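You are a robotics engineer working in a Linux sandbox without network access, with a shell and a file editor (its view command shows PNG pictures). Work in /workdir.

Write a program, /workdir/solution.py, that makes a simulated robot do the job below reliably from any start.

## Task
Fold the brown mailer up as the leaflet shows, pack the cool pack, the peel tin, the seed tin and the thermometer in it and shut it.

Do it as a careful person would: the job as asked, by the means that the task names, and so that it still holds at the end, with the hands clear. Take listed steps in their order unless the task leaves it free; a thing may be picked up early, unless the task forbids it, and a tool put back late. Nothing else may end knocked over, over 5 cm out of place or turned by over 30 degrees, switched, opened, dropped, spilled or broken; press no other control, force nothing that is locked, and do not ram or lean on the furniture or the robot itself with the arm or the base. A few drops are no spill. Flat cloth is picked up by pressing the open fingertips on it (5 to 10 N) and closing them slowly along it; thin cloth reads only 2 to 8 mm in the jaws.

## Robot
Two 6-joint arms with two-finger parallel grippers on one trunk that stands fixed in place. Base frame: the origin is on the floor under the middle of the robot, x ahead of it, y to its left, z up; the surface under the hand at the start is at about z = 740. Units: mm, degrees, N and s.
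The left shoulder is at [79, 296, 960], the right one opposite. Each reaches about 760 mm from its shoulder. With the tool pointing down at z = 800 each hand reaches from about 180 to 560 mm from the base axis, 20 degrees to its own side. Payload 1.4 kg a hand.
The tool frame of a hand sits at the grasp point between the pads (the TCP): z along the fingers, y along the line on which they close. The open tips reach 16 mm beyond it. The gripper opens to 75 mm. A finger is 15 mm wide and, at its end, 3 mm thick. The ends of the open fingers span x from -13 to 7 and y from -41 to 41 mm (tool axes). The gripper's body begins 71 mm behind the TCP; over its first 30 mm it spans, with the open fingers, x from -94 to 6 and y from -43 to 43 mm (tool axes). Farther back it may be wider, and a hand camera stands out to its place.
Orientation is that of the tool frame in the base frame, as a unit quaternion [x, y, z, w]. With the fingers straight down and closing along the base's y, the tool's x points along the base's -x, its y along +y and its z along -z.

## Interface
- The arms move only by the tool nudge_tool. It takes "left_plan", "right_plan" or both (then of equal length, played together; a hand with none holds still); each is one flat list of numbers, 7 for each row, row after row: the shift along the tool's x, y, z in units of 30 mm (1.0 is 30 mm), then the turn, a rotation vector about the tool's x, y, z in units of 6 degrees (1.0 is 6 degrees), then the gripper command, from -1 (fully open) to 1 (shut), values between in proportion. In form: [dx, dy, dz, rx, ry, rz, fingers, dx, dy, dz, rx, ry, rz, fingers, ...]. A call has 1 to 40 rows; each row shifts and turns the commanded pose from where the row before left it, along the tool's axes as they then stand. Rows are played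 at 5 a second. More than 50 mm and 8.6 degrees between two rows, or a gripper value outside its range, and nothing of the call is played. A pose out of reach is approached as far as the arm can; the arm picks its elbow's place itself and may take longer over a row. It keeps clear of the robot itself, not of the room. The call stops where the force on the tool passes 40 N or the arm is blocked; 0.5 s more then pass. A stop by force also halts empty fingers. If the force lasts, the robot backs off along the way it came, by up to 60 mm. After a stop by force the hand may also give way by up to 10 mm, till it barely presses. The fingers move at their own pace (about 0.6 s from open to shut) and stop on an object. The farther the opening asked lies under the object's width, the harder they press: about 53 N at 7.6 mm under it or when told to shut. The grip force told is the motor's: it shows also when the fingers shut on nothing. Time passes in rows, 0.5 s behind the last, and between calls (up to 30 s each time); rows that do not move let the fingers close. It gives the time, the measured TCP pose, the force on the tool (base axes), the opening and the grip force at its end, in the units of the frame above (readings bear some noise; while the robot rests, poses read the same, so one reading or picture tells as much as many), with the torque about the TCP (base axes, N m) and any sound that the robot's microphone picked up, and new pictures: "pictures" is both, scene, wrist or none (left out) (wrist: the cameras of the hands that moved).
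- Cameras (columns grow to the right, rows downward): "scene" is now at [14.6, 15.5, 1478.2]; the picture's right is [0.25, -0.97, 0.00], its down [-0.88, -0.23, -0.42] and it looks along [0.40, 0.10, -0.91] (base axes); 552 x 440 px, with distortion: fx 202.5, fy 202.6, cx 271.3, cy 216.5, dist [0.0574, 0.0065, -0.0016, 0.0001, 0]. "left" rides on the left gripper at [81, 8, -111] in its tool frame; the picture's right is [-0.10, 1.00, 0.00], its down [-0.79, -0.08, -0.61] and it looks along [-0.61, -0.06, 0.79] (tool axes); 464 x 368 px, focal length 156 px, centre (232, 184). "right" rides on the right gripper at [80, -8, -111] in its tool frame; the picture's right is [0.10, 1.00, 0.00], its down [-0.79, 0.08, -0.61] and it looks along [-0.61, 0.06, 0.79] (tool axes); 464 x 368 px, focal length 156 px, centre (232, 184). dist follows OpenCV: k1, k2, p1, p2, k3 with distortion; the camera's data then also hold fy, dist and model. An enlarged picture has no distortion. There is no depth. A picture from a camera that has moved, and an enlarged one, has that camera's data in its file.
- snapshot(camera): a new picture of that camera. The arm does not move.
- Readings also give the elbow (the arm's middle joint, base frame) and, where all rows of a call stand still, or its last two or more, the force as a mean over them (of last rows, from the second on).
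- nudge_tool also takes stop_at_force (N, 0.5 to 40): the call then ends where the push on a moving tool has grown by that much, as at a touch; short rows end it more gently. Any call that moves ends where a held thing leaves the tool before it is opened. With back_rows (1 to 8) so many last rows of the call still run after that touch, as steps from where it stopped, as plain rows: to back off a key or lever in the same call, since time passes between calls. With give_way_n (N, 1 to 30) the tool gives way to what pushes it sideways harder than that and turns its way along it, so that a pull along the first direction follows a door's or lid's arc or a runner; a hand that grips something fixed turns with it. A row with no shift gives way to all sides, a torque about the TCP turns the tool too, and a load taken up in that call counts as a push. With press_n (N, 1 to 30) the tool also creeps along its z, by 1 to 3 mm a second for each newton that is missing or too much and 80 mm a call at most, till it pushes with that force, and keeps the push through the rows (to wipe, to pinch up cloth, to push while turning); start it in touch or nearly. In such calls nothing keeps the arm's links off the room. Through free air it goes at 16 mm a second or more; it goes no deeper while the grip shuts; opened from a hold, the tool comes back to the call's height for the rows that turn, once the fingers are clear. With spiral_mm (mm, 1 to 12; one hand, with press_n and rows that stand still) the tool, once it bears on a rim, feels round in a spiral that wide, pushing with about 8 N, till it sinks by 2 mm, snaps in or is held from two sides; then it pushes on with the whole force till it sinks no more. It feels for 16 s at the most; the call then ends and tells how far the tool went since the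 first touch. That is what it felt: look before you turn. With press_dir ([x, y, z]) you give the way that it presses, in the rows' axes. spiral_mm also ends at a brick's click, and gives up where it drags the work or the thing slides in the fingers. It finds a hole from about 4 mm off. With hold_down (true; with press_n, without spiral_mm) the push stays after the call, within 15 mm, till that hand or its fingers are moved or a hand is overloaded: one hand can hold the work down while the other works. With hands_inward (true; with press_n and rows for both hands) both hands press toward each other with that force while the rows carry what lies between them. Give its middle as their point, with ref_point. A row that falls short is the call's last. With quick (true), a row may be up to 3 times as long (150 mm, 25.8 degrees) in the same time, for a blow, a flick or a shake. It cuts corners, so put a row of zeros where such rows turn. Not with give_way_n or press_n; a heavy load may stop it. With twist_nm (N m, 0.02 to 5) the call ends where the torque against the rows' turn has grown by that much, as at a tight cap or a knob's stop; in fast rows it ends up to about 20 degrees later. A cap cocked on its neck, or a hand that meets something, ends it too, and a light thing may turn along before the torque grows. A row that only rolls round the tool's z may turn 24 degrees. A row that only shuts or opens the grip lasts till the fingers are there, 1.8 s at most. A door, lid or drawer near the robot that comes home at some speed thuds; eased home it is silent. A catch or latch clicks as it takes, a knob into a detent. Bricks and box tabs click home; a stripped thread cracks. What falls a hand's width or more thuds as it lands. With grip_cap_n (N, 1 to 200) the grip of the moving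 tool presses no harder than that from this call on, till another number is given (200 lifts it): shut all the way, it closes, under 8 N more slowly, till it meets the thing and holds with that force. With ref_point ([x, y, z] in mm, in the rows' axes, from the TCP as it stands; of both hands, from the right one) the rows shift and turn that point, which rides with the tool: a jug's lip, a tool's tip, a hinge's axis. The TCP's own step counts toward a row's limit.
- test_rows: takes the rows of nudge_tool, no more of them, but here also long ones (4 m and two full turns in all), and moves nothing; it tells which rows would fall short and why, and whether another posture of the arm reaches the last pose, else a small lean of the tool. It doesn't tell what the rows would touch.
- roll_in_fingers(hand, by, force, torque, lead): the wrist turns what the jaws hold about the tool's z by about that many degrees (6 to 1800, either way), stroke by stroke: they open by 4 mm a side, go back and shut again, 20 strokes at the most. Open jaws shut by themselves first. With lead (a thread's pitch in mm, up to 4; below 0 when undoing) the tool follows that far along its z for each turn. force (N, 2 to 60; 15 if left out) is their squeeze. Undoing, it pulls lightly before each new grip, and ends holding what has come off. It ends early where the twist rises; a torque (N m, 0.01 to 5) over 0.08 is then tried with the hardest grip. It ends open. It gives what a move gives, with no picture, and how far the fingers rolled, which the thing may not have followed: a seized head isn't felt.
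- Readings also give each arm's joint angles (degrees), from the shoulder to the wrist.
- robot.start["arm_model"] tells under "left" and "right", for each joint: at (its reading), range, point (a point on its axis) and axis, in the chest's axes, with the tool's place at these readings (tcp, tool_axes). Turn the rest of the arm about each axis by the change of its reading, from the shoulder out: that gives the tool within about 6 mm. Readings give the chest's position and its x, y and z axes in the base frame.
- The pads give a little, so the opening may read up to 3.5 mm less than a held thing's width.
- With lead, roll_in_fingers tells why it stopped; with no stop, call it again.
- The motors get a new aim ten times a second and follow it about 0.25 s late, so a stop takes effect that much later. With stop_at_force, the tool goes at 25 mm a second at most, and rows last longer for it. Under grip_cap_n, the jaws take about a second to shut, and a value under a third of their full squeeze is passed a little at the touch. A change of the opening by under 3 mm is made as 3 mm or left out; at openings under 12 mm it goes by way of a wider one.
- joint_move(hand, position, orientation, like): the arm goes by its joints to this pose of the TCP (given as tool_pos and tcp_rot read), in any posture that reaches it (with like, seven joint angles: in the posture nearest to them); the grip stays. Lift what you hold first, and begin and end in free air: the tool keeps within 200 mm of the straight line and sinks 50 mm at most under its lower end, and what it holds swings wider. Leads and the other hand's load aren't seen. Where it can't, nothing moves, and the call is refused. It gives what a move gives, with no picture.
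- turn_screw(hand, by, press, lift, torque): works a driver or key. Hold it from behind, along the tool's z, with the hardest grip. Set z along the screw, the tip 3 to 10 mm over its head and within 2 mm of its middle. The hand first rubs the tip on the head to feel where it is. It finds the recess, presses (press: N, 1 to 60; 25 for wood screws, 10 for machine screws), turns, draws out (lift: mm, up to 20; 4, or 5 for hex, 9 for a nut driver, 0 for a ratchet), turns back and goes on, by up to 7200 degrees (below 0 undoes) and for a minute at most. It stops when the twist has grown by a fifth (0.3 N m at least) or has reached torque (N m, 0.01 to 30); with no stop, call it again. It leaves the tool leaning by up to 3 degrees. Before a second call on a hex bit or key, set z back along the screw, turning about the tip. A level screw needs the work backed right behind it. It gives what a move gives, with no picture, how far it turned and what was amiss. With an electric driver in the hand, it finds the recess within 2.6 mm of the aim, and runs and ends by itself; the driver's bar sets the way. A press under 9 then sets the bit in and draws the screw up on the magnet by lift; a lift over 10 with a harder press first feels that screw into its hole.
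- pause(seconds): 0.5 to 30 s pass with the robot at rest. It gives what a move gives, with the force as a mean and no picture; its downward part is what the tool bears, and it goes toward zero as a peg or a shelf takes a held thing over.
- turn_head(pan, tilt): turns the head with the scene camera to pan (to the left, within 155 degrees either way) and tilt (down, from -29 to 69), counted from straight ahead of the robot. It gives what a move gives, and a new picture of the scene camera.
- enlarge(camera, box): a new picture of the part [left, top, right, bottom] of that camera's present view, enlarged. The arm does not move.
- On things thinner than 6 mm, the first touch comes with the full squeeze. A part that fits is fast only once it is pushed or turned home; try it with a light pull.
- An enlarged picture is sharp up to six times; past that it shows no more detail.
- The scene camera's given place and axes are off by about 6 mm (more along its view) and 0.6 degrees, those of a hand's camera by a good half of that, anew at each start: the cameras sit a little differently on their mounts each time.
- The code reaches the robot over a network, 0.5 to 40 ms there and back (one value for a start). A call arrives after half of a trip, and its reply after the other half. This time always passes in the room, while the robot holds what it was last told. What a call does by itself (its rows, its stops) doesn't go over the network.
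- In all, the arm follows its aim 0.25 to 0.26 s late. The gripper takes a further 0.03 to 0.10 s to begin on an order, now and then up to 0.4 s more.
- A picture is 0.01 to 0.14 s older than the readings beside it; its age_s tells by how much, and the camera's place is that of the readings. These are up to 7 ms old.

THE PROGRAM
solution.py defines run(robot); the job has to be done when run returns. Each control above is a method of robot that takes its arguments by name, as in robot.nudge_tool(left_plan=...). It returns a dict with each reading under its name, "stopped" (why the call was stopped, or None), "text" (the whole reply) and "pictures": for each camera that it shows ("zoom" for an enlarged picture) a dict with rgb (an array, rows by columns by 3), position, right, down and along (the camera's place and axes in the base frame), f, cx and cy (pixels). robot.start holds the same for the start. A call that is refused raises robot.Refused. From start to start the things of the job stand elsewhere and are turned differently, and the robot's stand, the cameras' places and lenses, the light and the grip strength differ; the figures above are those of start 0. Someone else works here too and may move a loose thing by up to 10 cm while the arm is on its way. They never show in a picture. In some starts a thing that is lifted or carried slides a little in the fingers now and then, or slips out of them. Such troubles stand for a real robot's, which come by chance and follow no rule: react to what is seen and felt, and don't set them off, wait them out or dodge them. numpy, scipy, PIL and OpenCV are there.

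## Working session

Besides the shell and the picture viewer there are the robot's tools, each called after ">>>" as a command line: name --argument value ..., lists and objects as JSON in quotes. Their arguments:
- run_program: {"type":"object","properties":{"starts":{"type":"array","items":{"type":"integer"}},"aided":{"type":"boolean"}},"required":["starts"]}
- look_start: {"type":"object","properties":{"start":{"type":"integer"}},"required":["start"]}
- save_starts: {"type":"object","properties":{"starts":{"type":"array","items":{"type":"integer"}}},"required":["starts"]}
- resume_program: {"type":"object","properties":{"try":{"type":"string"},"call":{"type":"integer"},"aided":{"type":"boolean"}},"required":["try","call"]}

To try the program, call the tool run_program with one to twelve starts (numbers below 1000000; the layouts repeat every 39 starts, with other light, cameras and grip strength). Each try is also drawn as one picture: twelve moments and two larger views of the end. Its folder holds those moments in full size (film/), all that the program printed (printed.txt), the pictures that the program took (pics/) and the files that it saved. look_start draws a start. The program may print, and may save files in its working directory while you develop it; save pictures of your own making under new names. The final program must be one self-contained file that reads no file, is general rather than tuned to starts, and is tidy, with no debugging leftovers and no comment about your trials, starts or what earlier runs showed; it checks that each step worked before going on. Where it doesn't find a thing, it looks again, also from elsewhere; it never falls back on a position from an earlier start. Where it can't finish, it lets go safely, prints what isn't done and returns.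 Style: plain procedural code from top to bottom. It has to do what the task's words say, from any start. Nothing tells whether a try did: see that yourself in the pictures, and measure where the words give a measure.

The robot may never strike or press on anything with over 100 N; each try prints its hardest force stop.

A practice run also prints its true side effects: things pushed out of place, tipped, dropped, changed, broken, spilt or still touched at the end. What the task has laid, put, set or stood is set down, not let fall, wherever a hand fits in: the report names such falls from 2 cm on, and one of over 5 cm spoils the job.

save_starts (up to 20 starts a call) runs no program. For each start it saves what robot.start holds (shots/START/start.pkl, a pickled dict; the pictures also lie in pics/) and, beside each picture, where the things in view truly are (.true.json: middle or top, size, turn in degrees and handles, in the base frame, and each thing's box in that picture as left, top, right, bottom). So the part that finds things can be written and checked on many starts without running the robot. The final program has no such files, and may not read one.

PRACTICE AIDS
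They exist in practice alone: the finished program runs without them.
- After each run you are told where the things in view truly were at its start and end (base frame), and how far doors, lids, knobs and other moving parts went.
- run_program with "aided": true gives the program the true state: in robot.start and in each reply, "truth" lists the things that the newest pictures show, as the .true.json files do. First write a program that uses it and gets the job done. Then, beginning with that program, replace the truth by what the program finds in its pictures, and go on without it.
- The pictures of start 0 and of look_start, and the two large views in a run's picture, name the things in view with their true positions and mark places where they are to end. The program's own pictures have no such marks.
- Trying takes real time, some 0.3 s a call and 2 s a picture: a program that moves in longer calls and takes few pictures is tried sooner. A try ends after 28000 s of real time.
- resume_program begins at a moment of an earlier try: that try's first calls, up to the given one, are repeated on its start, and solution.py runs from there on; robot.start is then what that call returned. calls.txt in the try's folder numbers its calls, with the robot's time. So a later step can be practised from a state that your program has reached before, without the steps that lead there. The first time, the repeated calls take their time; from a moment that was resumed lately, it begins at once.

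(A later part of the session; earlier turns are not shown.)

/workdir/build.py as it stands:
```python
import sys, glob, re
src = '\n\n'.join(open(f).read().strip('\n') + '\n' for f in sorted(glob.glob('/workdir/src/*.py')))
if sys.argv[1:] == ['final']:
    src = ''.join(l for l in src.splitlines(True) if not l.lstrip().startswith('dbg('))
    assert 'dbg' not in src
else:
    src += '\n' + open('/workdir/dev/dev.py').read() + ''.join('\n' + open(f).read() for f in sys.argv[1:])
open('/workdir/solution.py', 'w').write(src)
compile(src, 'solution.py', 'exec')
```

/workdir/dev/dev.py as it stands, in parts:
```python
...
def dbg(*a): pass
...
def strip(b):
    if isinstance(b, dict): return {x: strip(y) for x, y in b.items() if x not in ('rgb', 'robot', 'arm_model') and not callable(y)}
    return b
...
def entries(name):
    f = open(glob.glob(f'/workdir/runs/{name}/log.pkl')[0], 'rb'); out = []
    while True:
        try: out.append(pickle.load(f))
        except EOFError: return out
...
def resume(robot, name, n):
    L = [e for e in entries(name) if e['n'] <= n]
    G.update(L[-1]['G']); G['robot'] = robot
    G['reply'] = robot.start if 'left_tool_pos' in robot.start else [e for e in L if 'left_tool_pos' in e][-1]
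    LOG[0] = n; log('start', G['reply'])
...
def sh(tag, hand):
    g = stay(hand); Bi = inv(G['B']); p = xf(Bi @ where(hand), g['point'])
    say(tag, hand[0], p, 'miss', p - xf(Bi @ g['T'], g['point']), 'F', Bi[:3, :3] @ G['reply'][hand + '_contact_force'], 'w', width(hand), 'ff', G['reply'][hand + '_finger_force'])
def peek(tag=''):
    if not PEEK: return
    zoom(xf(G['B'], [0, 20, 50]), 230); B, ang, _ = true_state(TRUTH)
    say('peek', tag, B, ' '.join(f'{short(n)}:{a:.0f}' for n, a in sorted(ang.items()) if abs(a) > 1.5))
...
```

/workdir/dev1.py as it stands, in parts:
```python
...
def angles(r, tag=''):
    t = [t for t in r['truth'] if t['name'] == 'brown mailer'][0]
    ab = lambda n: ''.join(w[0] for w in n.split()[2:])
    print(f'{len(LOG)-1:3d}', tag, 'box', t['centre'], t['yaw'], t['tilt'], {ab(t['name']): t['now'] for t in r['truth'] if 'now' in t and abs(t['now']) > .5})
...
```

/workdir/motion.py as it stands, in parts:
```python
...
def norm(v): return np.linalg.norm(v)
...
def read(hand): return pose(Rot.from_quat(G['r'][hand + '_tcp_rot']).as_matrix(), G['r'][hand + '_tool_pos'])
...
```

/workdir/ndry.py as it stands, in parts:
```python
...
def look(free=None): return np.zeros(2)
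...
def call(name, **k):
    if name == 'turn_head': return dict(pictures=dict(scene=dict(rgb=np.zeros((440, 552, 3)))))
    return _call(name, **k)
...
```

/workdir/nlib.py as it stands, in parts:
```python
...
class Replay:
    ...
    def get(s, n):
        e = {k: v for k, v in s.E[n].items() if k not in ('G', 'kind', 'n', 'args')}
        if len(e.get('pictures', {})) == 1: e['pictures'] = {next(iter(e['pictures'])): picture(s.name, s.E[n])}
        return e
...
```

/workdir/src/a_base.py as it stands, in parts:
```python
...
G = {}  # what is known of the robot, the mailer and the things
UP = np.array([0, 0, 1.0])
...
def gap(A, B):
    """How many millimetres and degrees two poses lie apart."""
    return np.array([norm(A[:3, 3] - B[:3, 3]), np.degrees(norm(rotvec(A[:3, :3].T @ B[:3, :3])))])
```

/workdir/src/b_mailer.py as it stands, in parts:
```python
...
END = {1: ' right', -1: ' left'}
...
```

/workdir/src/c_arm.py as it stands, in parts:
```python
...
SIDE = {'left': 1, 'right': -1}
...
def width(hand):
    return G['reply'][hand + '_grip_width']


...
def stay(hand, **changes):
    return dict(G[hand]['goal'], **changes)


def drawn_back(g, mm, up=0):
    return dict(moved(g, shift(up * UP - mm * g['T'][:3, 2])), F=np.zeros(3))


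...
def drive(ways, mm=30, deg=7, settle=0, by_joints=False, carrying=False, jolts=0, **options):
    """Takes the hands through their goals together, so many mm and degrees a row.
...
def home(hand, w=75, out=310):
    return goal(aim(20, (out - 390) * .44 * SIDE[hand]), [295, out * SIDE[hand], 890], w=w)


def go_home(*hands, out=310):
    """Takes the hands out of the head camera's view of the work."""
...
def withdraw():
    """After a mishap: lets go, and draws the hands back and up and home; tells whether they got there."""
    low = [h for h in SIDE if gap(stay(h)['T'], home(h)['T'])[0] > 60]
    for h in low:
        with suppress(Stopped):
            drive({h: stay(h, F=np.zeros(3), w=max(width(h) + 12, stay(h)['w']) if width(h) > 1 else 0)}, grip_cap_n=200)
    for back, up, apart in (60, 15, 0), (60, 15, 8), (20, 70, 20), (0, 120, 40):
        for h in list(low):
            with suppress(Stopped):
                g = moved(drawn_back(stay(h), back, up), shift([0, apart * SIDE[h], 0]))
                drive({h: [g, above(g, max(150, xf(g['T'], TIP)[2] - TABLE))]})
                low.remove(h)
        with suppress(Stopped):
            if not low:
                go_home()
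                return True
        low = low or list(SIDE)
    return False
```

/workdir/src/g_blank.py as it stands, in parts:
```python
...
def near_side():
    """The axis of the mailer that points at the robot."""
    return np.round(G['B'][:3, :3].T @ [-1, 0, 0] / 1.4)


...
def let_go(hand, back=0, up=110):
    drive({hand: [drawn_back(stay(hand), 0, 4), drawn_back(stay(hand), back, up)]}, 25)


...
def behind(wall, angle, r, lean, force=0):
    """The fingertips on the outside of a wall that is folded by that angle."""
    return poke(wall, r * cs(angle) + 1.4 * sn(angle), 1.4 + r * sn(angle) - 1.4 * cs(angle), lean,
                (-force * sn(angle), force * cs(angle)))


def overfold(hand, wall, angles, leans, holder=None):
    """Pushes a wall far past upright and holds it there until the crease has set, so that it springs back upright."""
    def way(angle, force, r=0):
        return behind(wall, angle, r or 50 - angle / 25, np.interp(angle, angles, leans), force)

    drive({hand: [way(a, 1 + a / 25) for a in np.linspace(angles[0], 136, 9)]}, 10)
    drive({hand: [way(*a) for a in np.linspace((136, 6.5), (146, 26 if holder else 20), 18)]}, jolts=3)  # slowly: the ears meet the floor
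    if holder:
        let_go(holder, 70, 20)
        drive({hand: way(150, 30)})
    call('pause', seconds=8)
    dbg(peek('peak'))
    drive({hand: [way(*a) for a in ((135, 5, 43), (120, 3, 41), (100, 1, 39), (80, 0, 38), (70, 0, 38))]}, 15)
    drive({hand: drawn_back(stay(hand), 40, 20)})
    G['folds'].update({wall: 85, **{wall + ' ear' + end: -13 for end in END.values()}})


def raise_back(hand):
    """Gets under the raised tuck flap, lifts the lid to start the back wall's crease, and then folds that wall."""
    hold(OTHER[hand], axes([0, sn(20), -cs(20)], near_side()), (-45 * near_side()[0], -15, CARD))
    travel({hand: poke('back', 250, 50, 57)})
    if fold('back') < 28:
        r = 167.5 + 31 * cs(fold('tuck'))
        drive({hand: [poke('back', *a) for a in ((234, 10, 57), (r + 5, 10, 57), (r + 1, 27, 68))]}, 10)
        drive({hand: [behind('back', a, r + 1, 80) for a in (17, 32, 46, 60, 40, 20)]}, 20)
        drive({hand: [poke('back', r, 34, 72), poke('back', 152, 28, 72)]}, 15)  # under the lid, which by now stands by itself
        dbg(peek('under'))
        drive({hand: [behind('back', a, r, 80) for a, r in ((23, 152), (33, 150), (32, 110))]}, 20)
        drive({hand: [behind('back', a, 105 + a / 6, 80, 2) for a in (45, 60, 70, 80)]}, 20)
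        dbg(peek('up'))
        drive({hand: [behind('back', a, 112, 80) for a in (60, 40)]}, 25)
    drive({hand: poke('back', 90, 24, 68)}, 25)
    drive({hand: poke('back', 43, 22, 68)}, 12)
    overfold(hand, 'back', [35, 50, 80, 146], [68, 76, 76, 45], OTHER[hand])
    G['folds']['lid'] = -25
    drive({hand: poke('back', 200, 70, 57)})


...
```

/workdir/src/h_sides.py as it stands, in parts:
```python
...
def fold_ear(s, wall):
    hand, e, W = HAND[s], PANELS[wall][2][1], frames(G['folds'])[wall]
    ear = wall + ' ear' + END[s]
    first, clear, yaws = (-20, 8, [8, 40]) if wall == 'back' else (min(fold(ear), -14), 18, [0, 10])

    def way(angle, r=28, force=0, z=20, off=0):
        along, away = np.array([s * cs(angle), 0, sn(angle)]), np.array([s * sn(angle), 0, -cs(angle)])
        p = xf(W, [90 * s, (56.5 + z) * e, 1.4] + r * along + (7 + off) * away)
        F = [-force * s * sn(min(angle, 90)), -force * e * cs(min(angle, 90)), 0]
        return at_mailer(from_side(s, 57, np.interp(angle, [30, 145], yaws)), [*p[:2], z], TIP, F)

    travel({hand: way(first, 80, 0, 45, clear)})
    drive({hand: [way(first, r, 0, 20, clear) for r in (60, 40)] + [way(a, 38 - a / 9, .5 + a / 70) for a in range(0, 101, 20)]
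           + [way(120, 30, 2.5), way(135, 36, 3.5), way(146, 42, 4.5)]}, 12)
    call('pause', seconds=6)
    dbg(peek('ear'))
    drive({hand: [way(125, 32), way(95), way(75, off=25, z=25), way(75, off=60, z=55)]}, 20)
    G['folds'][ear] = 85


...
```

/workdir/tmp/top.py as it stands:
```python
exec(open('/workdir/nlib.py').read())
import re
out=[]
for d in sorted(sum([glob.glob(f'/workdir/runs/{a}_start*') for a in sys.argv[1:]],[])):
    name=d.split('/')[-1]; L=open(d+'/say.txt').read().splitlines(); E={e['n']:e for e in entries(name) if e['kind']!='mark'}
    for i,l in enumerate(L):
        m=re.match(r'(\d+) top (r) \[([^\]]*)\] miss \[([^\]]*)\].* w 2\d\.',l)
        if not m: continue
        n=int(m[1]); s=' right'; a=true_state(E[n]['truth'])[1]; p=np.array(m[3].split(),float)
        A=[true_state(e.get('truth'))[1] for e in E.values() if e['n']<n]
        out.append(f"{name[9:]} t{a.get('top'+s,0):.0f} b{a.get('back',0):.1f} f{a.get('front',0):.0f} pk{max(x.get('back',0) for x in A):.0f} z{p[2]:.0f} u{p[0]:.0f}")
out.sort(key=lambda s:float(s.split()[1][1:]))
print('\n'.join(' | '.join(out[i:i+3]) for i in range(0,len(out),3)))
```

```bash
cd /workdir && cat > tmp/x.py <<'EOF'
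def overfold(hand, wall, angles, leans, holder=None):
    def way(angle, force, r=0):
        return behind(wall, angle, r or 50 - angle / 25, np.interp(angle, angles, leans), force)

    drive({hand: [way(a, 1 + a / 25) for a in np.linspace(angles[0], 136, 9)]}, 10)
    drive({hand: [way(*a) for a in np.linspace((136, 6.5), (146, 26 if holder else 20), 18)]}, jolts=3)
    if holder:
        let_go(holder, 70, 20)
        drive({hand: dict(way(152, 0), F=36 * way(172, 1)['F'])})
        sh('F', hand); peek('F')
    for i in range(4):
        call('pause', seconds=1.5)
        sh('peak', hand); dbg(peek('peak'))
    drive({hand: [way(*a) for a in ((135, 5, 43), (120, 3, 41), (100, 1, 39), (80, 0, 38), (70, 0, 38))]}, 15)
    drive({hand: drawn_back(stay(hand), 40, 20)})
    G['folds'].update({wall: 85, **{wall + ' ear' + end: -13 for end in END.values()}})

def run(robot):
    global PEEK
    p = np.array(robot.start['time'])
    for name, n in (('118_start87', 174), ('118_start92', 198), ('117_start83', 211), ('117_start79', 218), ('117_start100', 191)):
        e = [e for e in entries(name) if e['n'] == n][0]
        if norm(np.subtract(e['left_tool_pos'], robot.start.get('left_tool_pos', e['left_tool_pos']))) < .3 and abs(e['time'] - robot.start['time']) < 3 and name.endswith(open('/workdir/tmp/which').read().strip()): break
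    resume(robot, name, n); G['grips'] = []
    PEEK = True
    raise_back('left' if near_side()[0] < 0 else 'right')
    go_home(); look({'back': (0, 100), 'lid': (-45, 45), 'tuck': (0, 60)}); peek()
EOF
python3 - <<'EOF'
exec(open('/workdir/nlib.py').read())
for name, n in (('118_start87', 174), ('118_start92', 198), ('117_start83', 211), ('117_start79', 218), ('117_start100', 191)):
    for e in entries(name):
        if e['n']==n: print(name, e['kind'], e.get('time'), list(e)[:8])
EOF
grep -n "^174\|^173" runs/118_start87/calls.txt | cut -c1-200
```

```text
118_start87 enlarge None ['stopped', 'text', '2.64 times; it has an f, cx and cy of its own', 'truth', 'pictures', 'args', 'kind', 'n']
118_start87 mark 235.4 ['stopped', 'text', 'time', 'left_tool_pos', 'left_tcp_rot', 'left_contact_force', 'left_ft_torque', 'left_grip_width']
118_start92 enlarge None ['stopped', 'text', '2.97 times; it has an f, cx and cy of its own', 'truth', 'pictures', 'args', 'kind', 'n']
118_start92 mark 267.2 ['stopped', 'text', 'time', 'left_tool_pos', 'left_tcp_rot', 'left_contact_force', 'left_ft_torque', 'left_grip_width']
117_start83 enlarge None ['stopped', 'text', '2.88 times; it has an f, cx and cy of its own', 'truth', 'pictures', 'args', 'kind', 'n']
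117_start83 mark 279.2 ['stopped', 'text', 'time', 'left_tool_pos', 'left_tcp_rot', 'left_contact_force', 'left_ft_torque', 'left_grip_width']
117_start79 enlarge None ['stopped', 'text', '2.96 times; it has an f, cx and cy of its own', 'truth', 'pictures', 'args', 'kind', 'n']
117_start79 mark 284.6 ['stopped', 'text', 'time', 'left_tool_pos', 'left_tcp_rot', 'left_contact_force', 'left_ft_torque', 'left_grip_width']
117_start100 enlarge None ['stopped', 'text', '2.95 times; it has an f, cx and cy of its own', 'truth', 'pictures', 'args', 'kind', 'n']
117_start100 mark 273.3 ['stopped', 'text', 'time', 'left_tool_pos', 'left_tcp_rot', 'left_contact_force', 'left_ft_torque', 'left_grip_width']
173:173 235.4 s joint_move
174:174 235.5 s enlarge
```

```bash
cd /workdir && python3 - <<'EOF'
s=open('dev/dev.py').read()
s+='''def resume_any(robot, *cases):
    def key(t): return str([(x['name'], x.get('centre')) for x in t])
    name, n = next((name, n) for name, n in cases for e in entries(name) if e['n'] == n and e.get('truth') and key(e['truth']) == key(robot.start['truth']))
    resume(robot, name, n); G['grips'] = []; return name
'''
open('dev/dev.py','w').write(s)
s=open('tmp/x.py').read()
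a=s.index("    p = np.array(robot.start"); b=s.index("    PEEK = True")
s=s[:a]+"    resume_any(robot, ('118_start87', 174), ('118_start92', 198), ('117_start83', 211), ('117_start79', 218), ('117_start100', 191))\n"+s[b:]
open('tmp/x.py','w').write(s)
EOF
python3 build.py tmp/x.py
```

```text
(no output)
```

>>> resume_program --try "118_start87" --call 174 --aided true

```text
start 87: the program ran to its end; ended at 295 s after 36 calls; force stops 0; side effects: none; picture: runs/121_start87/film.png
truly, at the start (base frame, mm): brown mailer middle [407.0, 2.0, 741.0], turned -135.0 degrees; cool pack middle [350.0, 171.0, 749.0], turned 14.0 degrees; brown mailer inside top [410.0, -1.0, 743.0], turned -135.0 degrees; peel tin middle [471.0, 295.0, 749.0], turned 148.0 degrees; seed tin middle [491.0, -374.0, 749.0], turned -12.0 degrees; thermometer middle [368.0, -455.0, 748.0], turned -128.0 degrees; brown mailer front wall middle [347.0, 63.0, 741.0], turned to 0.0 degrees (shut 90.0, open 0.0); brown mailer left front ear middle [430.0, 143.0, 741.0], turned to -0.0 degrees (shut 90.0, open 0.0); brown mailer right front ear middle [267.0, -19.0, 741.0], turned to -0.0 degrees (shut 90.0, open 0.0); brown mailer left outer wall middle [494.0, 88.0, 741.0], turned to -0.0 degrees (shut 90.0, open 0.0); brown mailer right inner wall middle [275.0, -129.0, 741.0], turned to 0.0 degrees (shut 90.0, open 0.0); brown mailer right wall top middle [297.0, -107.0, 741.0], turned to 0.0 degrees (shut 90.0, open 0.0); brown mailer left wall top middle [517.0, 111.0, 741.0], turned to 0.0 degrees (shut 90.0, open 0.0); brown mailer right outer wall middle [320.0, -84.0, 741.0], turned to -0.0 degrees (shut 90.0, open 0.0); brown mailer right back ear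 middle [385.0, -138.0, 741.0], turned to 0.0 degrees (shut 90.0, open 0.0); brown mailer left inner wall middle [540.0, 133.0, 741.0], turned to 0.0 degrees (shut 90.0, open 0.0)
truly, at the end (base frame, mm): brown mailer middle [342.0, 76.0, 741.0], turned -179.0 degrees; cool pack middle [540.0, 447.0, 749.0], turned 0.0 degrees; brown mailer inside top [342.0, 72.0, 743.0], turned -179.0 degrees; peel tin middle [431.0, 402.0, 749.0], turned 163.0 degrees; seed tin middle [490.0, -380.0, 749.0], turned -12.0 degrees; thermometer middle [368.0, -455.0, 748.0], turned -128.0 degrees; brown mailer front wall middle [340.0, 160.0, 750.0], turned to 16.7 degrees (shut 90.0, open 0.0); brown mailer right front ear middle [225.0, 157.0, 750.0], turned to 0.2 degrees (shut 90.0, open 0.0); brown mailer left front ear middle [455.0, 161.0, 749.0], turned to 0.0 degrees (shut 90.0, open 0.0); brown mailer tuck flap middle [344.0, -49.0, 917.0], turned to 17.0 degrees (shut 90.0, open 0.0); brown mailer right outer wall middle [219.0, 74.0, 742.0], turned to 0.6 degrees (shut 90.0, open 0.0); brown mailer right lid wing middle [240.0, -15.0, 847.0], turned to 0.3 degrees (shut 90.0, open 0.0); brown mailer lid middle [343.0, -13.0, 846.0], turned to -28.4 degrees (shut 90.0, open 0.0); brown mailer right wall top middle [187.0, 73.0, 742.0], turned to -0.1 degrees (shut 90.0, open 0.0); brown mailer right inner wall middle [155.0, 73.0, 742.0], turned to -0.1 degrees (shut 90.0, open 0.0); brown mailer back wall middle [343.0, 18.0, 771.0], turned to 86.3 degrees (shut 90.0, open 0.0)
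truly, parts that move: brown mailer front wall turns from 90 (shut) to 0 (open) degrees: 0 at the start, 0 to 16.7 on the way, 16.7 at the end; brown mailer left front ear turns from 90 (shut) to 0 (open) degrees: -0 at the start, -0 to 0.1 on the way, 0 at the end; brown mailer right front ear turns from 90 (shut) to 0 (open) degrees: -0 at the start, -0 to 0.2 on the way, 0.2 at the end; brown mailer left outer wall turns from 90 (shut) to 0 (open) degrees: -0 at the start, -0 to 0.6 on the way, 0.6 at the end; brown mailer right inner wall turns from 90 (shut) to 0 (open) degrees: 0 at the start, -0.1 to 0 on the way, -0.1 at the end; brown mailer right wall top turns from 90 (shut) to 0 (open) degrees: 0 at the start, -0.1 to 0 on the way, -0.1 at the end; brown mailer left wall top turns from 90 (shut) to 0 (open) degrees: 0 at the start, 0 to 0.2 on the way, 0 at the end; brown mailer right outer wall turns from 90 (shut) to 0 (open) degrees: -0 at the start, -0 to 0.6 on the way, 0.6 at the end
183 peek under [ 344.   68. -178.    0.] back:16 front:16 tuck:22
186 peek up [ 344.   68. -178.    0.] back:76 front:16 lid:7 tuck:22
193 F r [-16.4  12.9  21.4] miss [ 7.6 -5.5 -1.8] F [-0.1  3.1 25.5] w 0.0 ff 44.6
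194 peek F [ 342.   75. -180.    0.] back:147 beL:-24 beR:-24 front:17 lid:-48 tuck:11
195 peak r [-17.2  12.   21.9] miss [ 6.8 -6.3 -1.3] F [-0.6  2.5 24.9] w 0.0 ff 44.6
196 peek peak [ 342.   75. -180.    0.] back:149 beL:-31 beR:-31 front:17 lid:-51 tuck:11
197 peak r [-17.1  11.6  21.5] miss [ 6.9 -6.7 -1.7] F [-0.8  0.8 23. ] w 0.0 ff 44.8
198 peek peak [ 342.   75. -180.    0.] back:151 beL:-36 beR:-36 front:17 lid:-52 tuck:11
199 peak r [-17.2  11.5  20.8] miss [ 6.8 -6.9 -2.5] F [-1.8 -0.  22. ] w 0.0 ff 45.0
200 peek peak [ 342.   75. -180.    0.] back:152 beL:-42 beR:-42 front:17 lid:-54 tuck:11
201 peak r [-17.4  11.3  20. ] miss [ 6.6 -7.1 -3.3] F [-1.1 -0.1 20. ] w 0.0 ff 45.5
202 peek peak [ 342.   75. -180.    0.] back:153 beL:-46 beR:-46 front:17 lid:-55 tuck:11
209 look [ 336.   77. -178.] err [-6.2  0.9  0.7] tilt 0 back:88/86 lid:-31/-28 tuck:21/17
210 peek  [ 342.   76. -179.    0.] back:86 front:17 lid:-28 tuck:17
```

>>> resume_program --try "117_start100" --call 191 --aided true

```text
start 100: the program ran to its end; ended at 335 s after 37 calls; force stops 1, the hardest at 40 N; side effects: none; picture: runs/122_start100/film.png
truly, at the start (base frame, mm): brown mailer middle [491.0, 126.0, 741.0], turned -116.0 degrees; cool pack middle [465.0, 388.0, 749.0], turned -63.0 degrees; brown mailer inside top [494.0, 124.0, 743.0], turned -116.0 degrees; peel tin middle [591.0, 403.0, 749.0], turned -72.0 degrees; seed tin middle [416.0, -138.0, 749.0], turned 22.0 degrees; thermometer middle [488.0, -252.0, 748.0], turned -174.0 degrees; brown mailer right front ear middle [364.0, 61.0, 741.0], turned to -0.0 degrees (shut 90.0, open 0.0); brown mailer right inner wall middle [407.0, -41.0, 741.0], turned to 0.0 degrees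 (shut 90.0, open 0.0); brown mailer right wall top middle [422.0, -13.0, 741.0], turned to 0.0 degrees (shut 90.0, open 0.0); brown mailer right outer wall middle [436.0, 16.0, 741.0], turned to -0.0 degrees (shut 90.0, open 0.0); brown mailer front wall middle [414.0, 164.0, 741.0], turned to 0.0 degrees (shut 90.0, open 0.0); brown mailer right back ear middle [515.0, -14.0, 741.0], turned to 0.0 degrees (shut 90.0, open 0.0); brown mailer back wall middle [567.0, 88.0, 741.0], turned to -0.0 degrees (shut 90.0, open 0.0); brown mailer right lid wing middle [597.0, -42.0, 741.0], turned to 0.0 degrees (shut 90.0, open 0.0); brown mailer left front ear middle [467.0, 266.0, 741.0], turned to -0.0 degrees (shut 90.0, open 0.0); brown mailer left outer wall middle [545.0, 236.0, 741.0], turned to -0.0 degrees (shut 90.0, open 0.0)
truly, at the end (base frame, mm): brown mailer middle [417.0, 69.0, 741.0], turned -178.0 degrees; cool pack middle [465.0, 388.0, 749.0], turned -63.0 degrees; brown mailer inside top [417.0, 65.0, 743.0], turned -178.0 degrees; peel tin middle [591.0, 403.0, 749.0], turned -72.0 degrees; seed tin middle [528.0, -389.0, 749.0], turned 40.0 degrees; thermometer middle [427.0, -404.0, 748.0], turned -179.0 degrees; brown mailer right front ear middle [300.0, 149.0, 751.0], turned to 0.1 degrees (shut 90.0, open 0.0); brown mailer front wall middle [415.0, 153.0, 751.0], turned to 20.4 degrees (shut 90.0, open 0.0); brown mailer tuck flap middle [421.0, -54.0, 917.0], turned to 17.2 degrees (shut 90.0, open 0.0); brown mailer right lid wing middle [316.0, -21.0, 847.0], turned to 0.3 degrees (shut 90.0, open 0.0); brown mailer right outer wall middle [295.0, 66.0, 741.0], turned to -0.6 degrees (shut 90.0, open 0.0); brown mailer right wall top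 middle [262.0, 65.0, 741.0], turned to -0.1 degrees (shut 90.0, open 0.0); brown mailer right inner wall middle [231.0, 64.0, 740.0], turned to -0.0 degrees (shut 90.0, open 0.0); brown mailer left front ear middle [530.0, 155.0, 751.0], turned to 0.4 degrees (shut 90.0, open 0.0); brown mailer lid middle [420.0, -18.0, 846.0], turned to -30.0 degrees (shut 90.0, open 0.0); brown mailer right back ear middle [307.0, -3.0, 769.0], turned to -27.5 degrees (shut 90.0, open 0.0)
truly, parts that move: brown mailer right front ear turns from 90 (shut) to 0 (open) degrees: -0 at the start, -0 to 0.2 on the way, 0.1 at the end; brown mailer right inner wall turns from 90 (shut) to 0 (open) degrees: 0 at the start, 0 to 0 on the way, -0 at the end; brown mailer right wall top turns from 90 (shut) to 0 (open) degrees: 0 at the start, -0.2 to 0 on the way, -0.1 at the end; brown mailer right outer wall turns from 90 (shut) to 0 (open) degrees: -0 at the start, -0.6 to -0 on the way, -0.6 at the end; brown mailer front wall turns from 90 (shut) to 0 (open) degrees: 0 at the start, 0 to 44.7 on the way, 20.4 at the end; brown mailer right back ear turns from 90 (shut) to 0 (open) degrees: 0 at the start, -56.2 to 0.3 on the way, -27.5 at the end; brown mailer back wall turns from 90 (shut) to 0 (open) degrees: -0 at the start, -0.2 to 155.8 on the way, 88 at the end; brown mailer right lid wing turns from 90 (shut) to 0 (open) degrees: 0 at the start, -0.1 to 0.3 on the way, 0.3 at the end
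201 peek under [ 421.   63. -179.    0.] back:16 front:20 tuck:23
204 peek up [ 421.   62. -179.    0.] back:77 front:20 lid:6 tuck:22
211 F r [-15.2  10.7  20.4] miss [ 8.8 -7.7 -2.9] F [-2.2 -0.1 25.9] w 0.0 ff 41.9
212 peek F [ 418.   69. -179.    0.] back:149 beL:-30 beR:-30 front:20 lid:-50 tuck:11
213 peak r [-15.   10.3  19.9] miss [ 9.  -8.1 -3.3] F [-0.5  1.6 24.3] w 0.0 ff 42.0
214 peek peak [ 418.   69. -179.    0.] back:151 beL:-37 beR:-37 front:20 lid:-52 tuck:11
215 peak r [-15.    9.7  18.9] miss [ 9.  -8.7 -4.3] F [-1.8 -0.6 22.2] w 0.0 ff 42.3
216 peek peak [ 418.   69. -179.    0.] back:152 beL:-43 beR:-43 front:20 lid:-54 tuck:11
217 peak r [-15.1   9.2  17.8] miss [ 8.9 -9.2 -5.4] F [-1.9 -1.7 21.1] w 0.0 ff 42.3
218 peek peak [ 417.   69. -179.    0.] back:154 beL:-49 beR:-49 front:20 lid:-56 tuck:11
219 peak r [-15.4   9.2  16.8] miss [ 8.6 -9.1 -6.5] F [-1.5 -2.7 19.6] w 0.0 ff 42.3
220 peek peak [ 417.   69. -179.    0.] back:156 beL:-56 beR:-56 front:20 lid:-59 tuck:11
227 look [ 413.   67. -178.] err [-4.3 -1.9 -0.2] tilt 0 back:88 lid:-28/-30 tuck:14/17 beR:-13/-28
228 peek  [ 417.   69. -178.    0.] beR:-28 front:20 lid:-30 tuck:17
```

>>> resume_program --try "117_start83" --call 211 --aided true

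```text
start 83: the program ran to its end; ended at 341 s after 37 calls; force stops 0; side effects: none; picture: runs/123_start83/film.png
truly, at the start (base frame, mm): brown mailer middle [394.0, -56.0, 741.0], turned 81.0 degrees; cool pack middle [452.0, 309.0, 749.0], turned -163.0 degrees; brown mailer inside top [390.0, -56.0, 743.0], turned 81.0 degrees; peel tin middle [300.0, 157.0, 749.0], turned -113.0 degrees; seed tin middle [288.0, -334.0, 749.0], turned -133.0 degrees; thermometer middle [402.0, -337.0, 748.0], turned -171.0 degrees; brown mailer right back ear middle [328.0, 70.0, 741.0], turned to 0.0 degrees (shut 90.0, open 0.0); brown mailer right lid wing middle [241.0, 72.0, 741.0], turned to 0.0 degrees (shut 90.0, open 0.0); brown mailer left back ear middle [293.0, -157.0, 741.0], turned to 0.0 degrees (shut 90.0, open 0.0); brown mailer right outer wall middle [413.0, 65.0, 741.0], turned to -0.0 degrees (shut 90.0, open 0.0); brown mailer right wall top middle [418.0, 97.0, 741.0], turned to 0.0 degrees (shut 90.0, open 0.0); brown mailer right inner wall middle [423.0, 128.0, 741.0], turned to 0.0 degrees (shut 90.0, open 0.0); brown mailer left outer wall middle [375.0, -177.0, 741.0], turned to -0.0 degrees (shut 90.0, open 0.0); brown mailer left lid wing middle [209.0, -132.0, 741.0], turned to 0.0 degrees (shut 90.0, open 0.0); brown mailer left wall top middle [370.0, -209.0, 741.0], turned to 0.0 degrees (shut 90.0, open 0.0); brown mailer back wall middle [309.0, -43.0, 741.0], turned to -0.0 degrees (shut 90.0, open 0.0)
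truly, at the end (base frame, mm): brown mailer middle [352.0, -66.0, 741.0], turned 5.0 degrees; cool pack middle [427.0, 404.0, 749.0], turned 180.0 degrees; brown mailer inside top [352.0, -62.0, 743.0], turned 5.0 degrees; peel tin middle [338.0, 479.0, 749.0], turned -52.0 degrees; seed tin middle [460.0, -401.0, 749.0], turned -73.0 degrees; thermometer middle [343.0, -390.0, 748.0], turned -162.0 degrees; brown mailer left front ear middle [245.0, -159.0, 750.0], turned to 0.2 degrees (shut 90.0, open 0.0); brown mailer front wall middle [360.0, -150.0, 750.0], turned to 16.8 degrees (shut 90.0, open 0.0); brown mailer tuck flap middle [342.0, 55.0, 919.0], turned to 16.7 degrees (shut 90.0, open 0.0); brown mailer left outer wall middle [230.0, -77.0, 742.0], turned to 0.4 degrees (shut 90.0, open 0.0); brown mailer right front ear middle [474.0, -139.0, 750.0], turned to 0.1 degrees (shut 90.0, open 0.0); brown mailer left wall top middle [198.0, -80.0, 742.0], turned to 0.3 degrees (shut 90.0, open 0.0); brown mailer lid middle [345.0, 21.0, 847.0], turned to -28.3 degrees (shut 90.0, open 0.0); brown mailer left inner wall middle [166.0, -82.0, 742.0], turned to -0.0 degrees (shut 90.0, open 0.0); brown mailer left lid wing middle [242.0, 12.0, 848.0], turned to 0.1 degrees (shut 90.0, open 0.0); brown mailer right lid wing middle [447.0, 30.0, 847.0], turned to -0.5 degrees (shut 90.0, open 0.0)
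truly, parts that move: brown mailer right back ear turns from 90 (shut) to 0 (open) degrees: 0 at the start, -53.6 to 0.3 on the way, -25.7 at the end; brown mailer right lid wing turns from 90 (shut) to 0 (open) degrees: 0 at the start, -6.9 to 2.6 on the way, -0.5 at the end; brown mailer left back ear turns from 90 (shut) to 0 (open) degrees: 0 at the start, -53.6 to 0.2 on the way, -25.7 at the end; brown mailer right outer wall turns from 90 (shut) to 0 (open) degrees: -0 at the start, -0.1 to 0.4 on the way, 0.4 at the end; brown mailer right wall top turns from 90 (shut) to 0 (open) degrees: 0 at the start, -0.2 to 0 on the way, -0.2 at the end; brown mailer right inner wall turns from 90 (shut) to 0 (open) degrees: 0 at the start, 0 to 0.2 on the way, 0.1 at the end; brown mailer left outer wall turns from 90 (shut) to 0 (open) degrees: -0 at the start, -0 to 0.4 on the way, 0.4 at the end; brown mailer left lid wing turns from 90 (shut) to 0 (open) degrees: 0 at the start, 0 to 0.1 on the way, 0.1 at the end
221 peek under [354. -64.   5.   0.] back:16 front:17 tuck:22
224 peek up [354. -64.   5.   0.] back:76 front:17 lid:7 tuck:22
231 F l [17.5 12.4 21.5] miss [-6.5 -5.9 -1.8] F [ 2.2  3.9 25.8] w 0.0 ff 45.7
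232 peek F [353. -67.   5.   0.] back:148 beL:-25 beR:-25 front:17 lid:-47 tuck:10
233 peak l [18.2 11.3 22. ] miss [-5.8 -7.  -1.3] F [ 2.   1.8 24.5] w 0.0 ff 45.7
234 peek peak [353. -67.   5.   0.] back:150 beL:-33 beR:-33 front:17 lid:-50 tuck:10
235 peak l [18.3 10.7 20.9] miss [-5.7 -7.6 -2.3] F [ 3.1 -1.  20.4] w 0.0 ff 45.3
236 peek peak [353. -67.   5.   0.] back:152 beL:-40 beR:-40 front:17 lid:-52 tuck:10
237 peak l [18.5 10.6 19.6] miss [-5.5 -7.8 -3.7] F [ 1.9 -1.4 19.3] w 0.0 ff 45.7
238 peek peak [353. -67.   5.   0.] back:153 beL:-47 beR:-47 front:17 lid:-54 tuck:10
239 peak l [18.5 11.3 17.9] miss [-5.5 -7.1 -5.4] F [ 1.8 -1.5 18.3] w 0.0 ff 45.5
240 peek peak [353. -67.   5.   0.] back:155 beL:-54 beR:-54 front:17 lid:-56 tuck:10
247 look [357. -68.   5.] err [ 5.5 -1.6 -0. ] tilt 0 back:87 lid:-27/-28 tuck:17/17
248 peek  [352. -66.   5.   0.] front:17 lid:-28 tuck:17
```

```bash
cd /workdir && for r in 118_start80 117_start80 118_start92 116_start60 115_start60; do echo == $r; grep -E " (top|240|shut|cap|seat|press) [rl] |heard|AGAIN folding the (right|left) side|look.*(oR|oL)" runs/$r/say.txt | cut -c1-170 | head -24; done; echo; grep -h -E " cap [rl] " runs/11[78]_*/say.txt | awk '{print $(NF-2), $NF}' | tr '\n' ';'
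```

```text
== 118_start80
300 top r [ 76.  -15.2  49.5] miss [ 1.7 -1.2 -4.3] F [ 2.6 -2.4  5.1] w 26.0 ff 0.8
305 240 r [ 77. -12.  29.] miss [ 1.8  2.  -1.4] F [-3.1  6.  -3.3] w 17.6 ff 4.0
306 shut r [ 86.5 -13.1  34.3] miss [ 1.5  0.9 -1.7] F [-4.8  5.5 -5.1] w 10.0 ff 2.0
308 cap r [ 86.8 -12.9  34.5] miss [ 1.8  1.1 -1.5] F [-2.   3.3 -6.4] w 8.9 ff 17.7
309 heard click, click
317 look [393.  14. -90.] err [-4.7  0.6 -0.3] tilt 0 front:89 back:86 lid:-21 oR:89/90 tR:0/80 iR:16/99
317 AGAIN folding the right side wall
324 240 r [ 77.3 -15.9  28.6] miss [ 2.1 -1.9 -1.8] F [-3.6  4.9 -2. ] w 19.0 ff 0.0
325 shut r [ 87.5 -15.5  35.2] miss [ 2.5 -1.5 -0.8] F [ 0.8 -3.4 -3.7] w 9.1 ff 24.7
327 cap r [ 87.4 -15.5  35.3] miss [ 2.4 -1.5 -0.7] F [-1.   0.1  0.9] w 9.0 ff 23.2
328 seat r [ 91.8 -19.6  20.4] miss [ 6.8 -5.6 -0.6] F [ 2.5 -7.1 35.5] w 9.3 ff 24.8
332 press r [ 91.4 -17.6  59.2] miss [ 3.2 -3.6 -2.8] F [ 1.1 -2.  22.1] w 0.0 ff 38.7
340 look [394.  13. -90.] err [-4.  -0.1 -0.3] tilt 0 front:89 back:87 lid:-23 oR:90/90 tR:77/88 iR:100/91
363 top l [-76.1 -16.   50.3] miss [-1.8 -2.  -3.5] F [-1.7 -1.5  5.5] w 25.6 ff 1.4
368 240 l [-74.4 -14.   29.3] miss [ 0.8 -0.  -1.1] F [ 2.4  4.4 -1.1] w 21.3 ff 13.1
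370 shut l [-85.8 -14.   34. ] miss [-0.8 -0.  -2. ] F [ 1.1  1.5 -9.5] w 9.6 ff 5.3
372 cap l [-85.8 -14.1  35.5] miss [-0.8 -0.1 -0.5] F [-0.1 -0.8 -4.3] w 9.0 ff 18.8
373 heard click, click
373 seat l [-89.1 -16.6  17. ] miss [-4.1 -2.6 -4. ] F [ 0.6 -2.3 23.3] w 9.5 ff 15.8
377 press l [-90.7 -19.   59.8] miss [-2.5 -5.  -2.2] F [-2.2 -2.8 23.6] w 0.0 ff 38.3
385 look [394.   9. -90.] err [-4.4  0.6 -0.1] tilt 0 front:91 back:90 lid:-24 tR:77/88 iR:100/91 oL:89/90 tL:81/93 iL:96/87
399 look [394.   9. -90.] err [-4.4  0.6  0. ] tilt 0 front:91 back:90 lid:-24 tuck:17 feR:85/90 beR:82 oR:90/90 tR:77/88 iR:100/91 feL:87/90 beL:82/90 oL:89/90 tL:81/93 
416 look [394.   9. -90.] err [-4.1 -0.4  0. ] tilt 0 front:91 back:90 lid:-24 tuck:17 feR:85/90 beR:82 oR:90/90 tR:77/88 iR:100/91 feL:87/90 beL:82/90 oL:89/90 tL:81/93 
439 look [394.   9. -90.] err [-4.1 -0.4  0. ] tilt 0 front:91 back:90 lid:-24 tuck:17 feR:85/90 beR:82 oR:90/90 tR:77/88 iR:100/91 feL:87/90 beL:82/90 oL:89/90 tL:81/93 
== 117_start80
== 118_start92
339 top r [ 72.8 -13.   51.7] miss [-1.5  1.  -2.1] F [-0.6 -1.   5.5] w 25.3 ff 1.3
344 240 r [ 75.6 -13.4  29.9] miss [ 0.4  0.6 -0.5] F [-2.5  5.8 -2.7] w 19.0 ff 2.2
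345 shut r [ 86.3 -13.6  34.9] miss [ 1.3  0.4 -1.1] F [-3.3  2.2 -6.1] w 9.1 ff 5.5
347 cap r [ 86.1 -13.6  34.9] miss [ 1.1  0.4 -1.1] F [-1.1 -0.1 -0.6] w 8.8 ff 20.2
348 seat r [ 87.1 -13.7  16.6] miss [ 2.1  0.3 -4.4] F [-0.4 -1.3 23.8] w 9.1 ff 17.7
352 press r [ 83.9 -15.5  59.7] miss [-4.3 -1.5 -2.3] F [-1.3 -3.  24.6] w 0.0 ff 39.5
360 look [398.   0. -91.] err [2.5 5.4 0.3] tilt 0 front:87 back:85 lid:-28 oR:55/52 tR:12/39 iR:91/66
360 AGAIN folding the right side wall
367 240 r [ 76.7 -14.8  29.8] miss [ 1.5 -0.8 -0.5] F [-3.5  4.3 -1.5] w 20.0 ff 0.2
368 shut r [ 85.  -15.2  34.6] miss [ 0.  -1.2 -1.4] F [-1.5  2.2 -7.1] w 9.1 ff 3.4
370 cap r [ 85.7 -15.   34.8] miss [ 0.7 -1.  -1.2] F [-2.5  4.4 -0.9] w 8.5 ff 25.1
371 seat r [ 89.7 -19.6  18.3] miss [ 4.7 -5.6 -2.7] F [ 0.7 -4.4 29.7] w 9.1 ff 23.3
375 press r [ 88.  -17.7  60.5] miss [-0.2 -3.7 -1.5] F [-0.3 -2.6 24.9] w 0.0 ff 43.9
383 look [399.  -0. -91.] err [3.2 5.7 0.3] tilt 0 front:86 back:83 lid:-26 oR:52/52 tR:34/40 iR:78/70
383 AGAIN folding the right side wall
393 240 r [ 77.2 -15.1  29.3] miss [ 2.  -1.1 -1. ] F [-0.7  1.  -1.7] w 19.4 ff 0.4
394 shut r [ 85.6 -15.   35. ] miss [ 0.6 -1.  -1. ] F [-0.9  0.2  0.6] w 9.8 ff 1.7
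396 cap r [ 85.7 -15.   35.5] miss [ 0.7 -1.  -0.5] F [ 3.2 -3.5  0.6] w 8.5 ff 24.8
397 seat r [ 89.8 -18.9  18. ] miss [ 4.8 -4.9 -3. ] F [-0.7 -4.4 29.8] w 9.1 ff 23.8
401 heard click, click
401 press r [ 89.5 -17.7  59.9] miss [ 1.3 -3.7 -2.1] F [ 2.1 -3.1 24.1] w 0.0 ff 42.4
409 look [400.  -1. -91.] err [2.7 5.5 0.3] tilt 0 front:89 back:87 lid:-26 oR:90/90 tR:84/85 iR:94/95
431 top l [-76.3 -16.4  48.7] miss [-2.  -2.4 -5.1] F [1.1 1.4 5.4] w 25.1 ff 0.8
436 240 l [-75.5 -13.6  30.1] miss [-0.3  0.4 -0.2] F [2.5 4.1 1.5] w 20.6 ff 14.9
== 116_start60
323 look [393.   6. -90.] err [-7.8  3.4  1. ] tilt 0 oR:55/52 tR:14/38 iR:88/66
340 240 r [ 79.5 -14.9  28.5] miss [ 4.3 -0.9 -1.8] F [-2.1  2.5 -0.6] w 19.2 ff 1.1
342 shut r [ 88.3 -15.6  33.2] miss [ 3.3 -1.6 -2.8] F [-2.1  3.6 -5.3] w 9.9 ff 1.8
345 cap r [ 88.3 -15.7  33.4] miss [ 3.3 -1.7 -2.6] F [-4.1  5.8 -7.2] w 8.5 ff 19.5
347 seat r [ 89.4 -16.9  15.5] miss [ 4.4 -2.9 -5.5] F [ 0.8 -1.  24.4] w 9.0 ff 18.5
== 115_start60
323 look [393.   6. -90.] err [-7.8  3.4  1. ] tilt 0 oR:55/52 tR:14/38 iR:88/66
339 240 r [ 77.3 -13.8  28.7] miss [ 2.1  0.2 -1.6] F [-2.5  2.4 -3.1] w 19.5 ff 0.2
341 shut r [ 86.4 -14.9  35.6] miss [ 1.4 -0.9 -0.4] F [-1.5  2.2  1. ] w 9.8 ff 1.6
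344 cap r [ 86.4 -15.1  35.7] miss [ 1.4 -1.1 -0.3] F [-2.5  2.4 -0.2] w 8.6 ff 19.5
346 seat r [ 88.2 -15.6  16.1] miss [ 3.2 -1.6 -4.9] F [-1.  -2.1 24. ] w 9.0 ff 18.6

9.0 19.9;9.0 20.0;8.9 18.0;8.9 18.7;8.8 20.4;9.0 19.5;8.8 18.4;8.8 18.5;8.9 18.1;8.9 19.1;9.0 19.9;9.0 20.9;8.7 20.2;9.0 20.5;8.8 19.1;8.8 19.0;8.8 19.4;8.8 20.5;9.0 18.5;9.0 18.1;8.8 19.8;8.8 20.0;8.9 18.3;8.9 18.7;8.9 17.7;9.0 23.2;9.0 18.8;8.9 18.2;8.9 18.9;8.7 20.0;8.4 40.4;8.7 18.2;8.7 18.9;9.0 20.3;8.7 19.2;8.8 20.2;8.5 25.1;8.5 24.8;9.0 19.3;9.0 20.3;8.6 20.3;8.8 18.0;9.0 17.6;8.8 17.9;8.8 17.3;
```

```bash
cd /workdir && python3 - <<'EOF'
import re
def sub(f, a, b):
    s = open(f).read(); assert s.count(a) == 1, (f, a, s.count(a)); open(f, 'w').write(s.replace(a, b))
sub('src/g_blank.py', "        drive({hand: way(150, 30)})\n", "        drive({hand: dict(way(152, 0), F=-35 * UP)})\n")
sub('src/g_blank.py', "{wall + ' ear' + end: -13 for", "{wall + ' ear' + end: -24 for")
sub('src/g_blank.py', "G['folds']['lid'] = -25", "G['folds']['lid'] = -28")
sub('src/h_sides.py', "(-20, 8, [8, 40]) if wall == 'back'", "(-33, 8, [8, 40]) if wall == 'back'")
sub('src/c_arm.py', """    low = [h for h in SIDE if gap(stay(h)['T'], home(h)['T'])[0] > 60]
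    for h in low:
        with suppress(Stopped):
            drive({h: stay(h, F=np.zeros(3), w=max(width(h) + 12, stay(h)['w']) if width(h) > 1 else 0)}, grip_cap_n=200)
""", """    order = sorted(SIDE, key=lambda h: width(h) < 1)  # a shut hand may be holding the mailer down, and leaves last
    low = [h for h in order if gap(stay(h)['T'], home(h)['T'])[0] > 60]
    for h in low:
        with suppress(Stopped):
            drive({h: stay(h, F=np.zeros(3), w=max(width(h) + 12, stay(h)['w'], 40) * (width(h) > 1))}, settle=2, grip_cap_n=200)
""")
sub('src/c_arm.py', "        low = low or list(SIDE)\n", "        low = low or list(order)\n")
EOF
grep -n "out=" src/*.py; cat src/d_sight.py | sed -n '/^def look/,$p'
```

```text
src/c_arm.py:263:def home(hand, w=75, out=310):
src/c_arm.py:267:def go_home(*hands, out=310):
src/d_sight.py:216:            go_home(out=480)
src/f_things.py:30:def fit_thing(p, name, middle, reach, z=0, ruled_out=()):
src/f_things.py:90:        go_home(out=out)
src/z_run.py:29:    go_home(out=480)
def look(free=None):
    """Measures where the mailer is and how the free creases stand."""
    dbg(G.update(free=free))
    for turns in 27, 180, 180, 0:
        p = mailer_view()
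        seen = evidence(p)
        B, folds = fit_mailer(p, seen, G['B'], G['folds'], free or {})
        points, place = card_points(folds), place_of(B)[None]
        cover = gathered(p, seen[0], points, place)[0] / (gathered(p, abs(seen[0]), points, place)[0] + .02)
        dbg(cover < .85 and say('COVER %.2f' % cover))
        if cover > .7:
            moved_by = gap(B, G['B'])
            mailer_is_at(B)
            G['folds'] = folds
            dbg(report('look', free))
            return moved_by
        if turns:
            go_home(out=480)
            search_mailer(overview(), turns)
    raise Unfinished('the mailer is not to be found')
```

```bash
cd /workdir && sed -i 's/go_home(out=480)/go_home(out=460)/' src/d_sight.py src/z_run.py && python3 build.py
```

```text
(no output)
```

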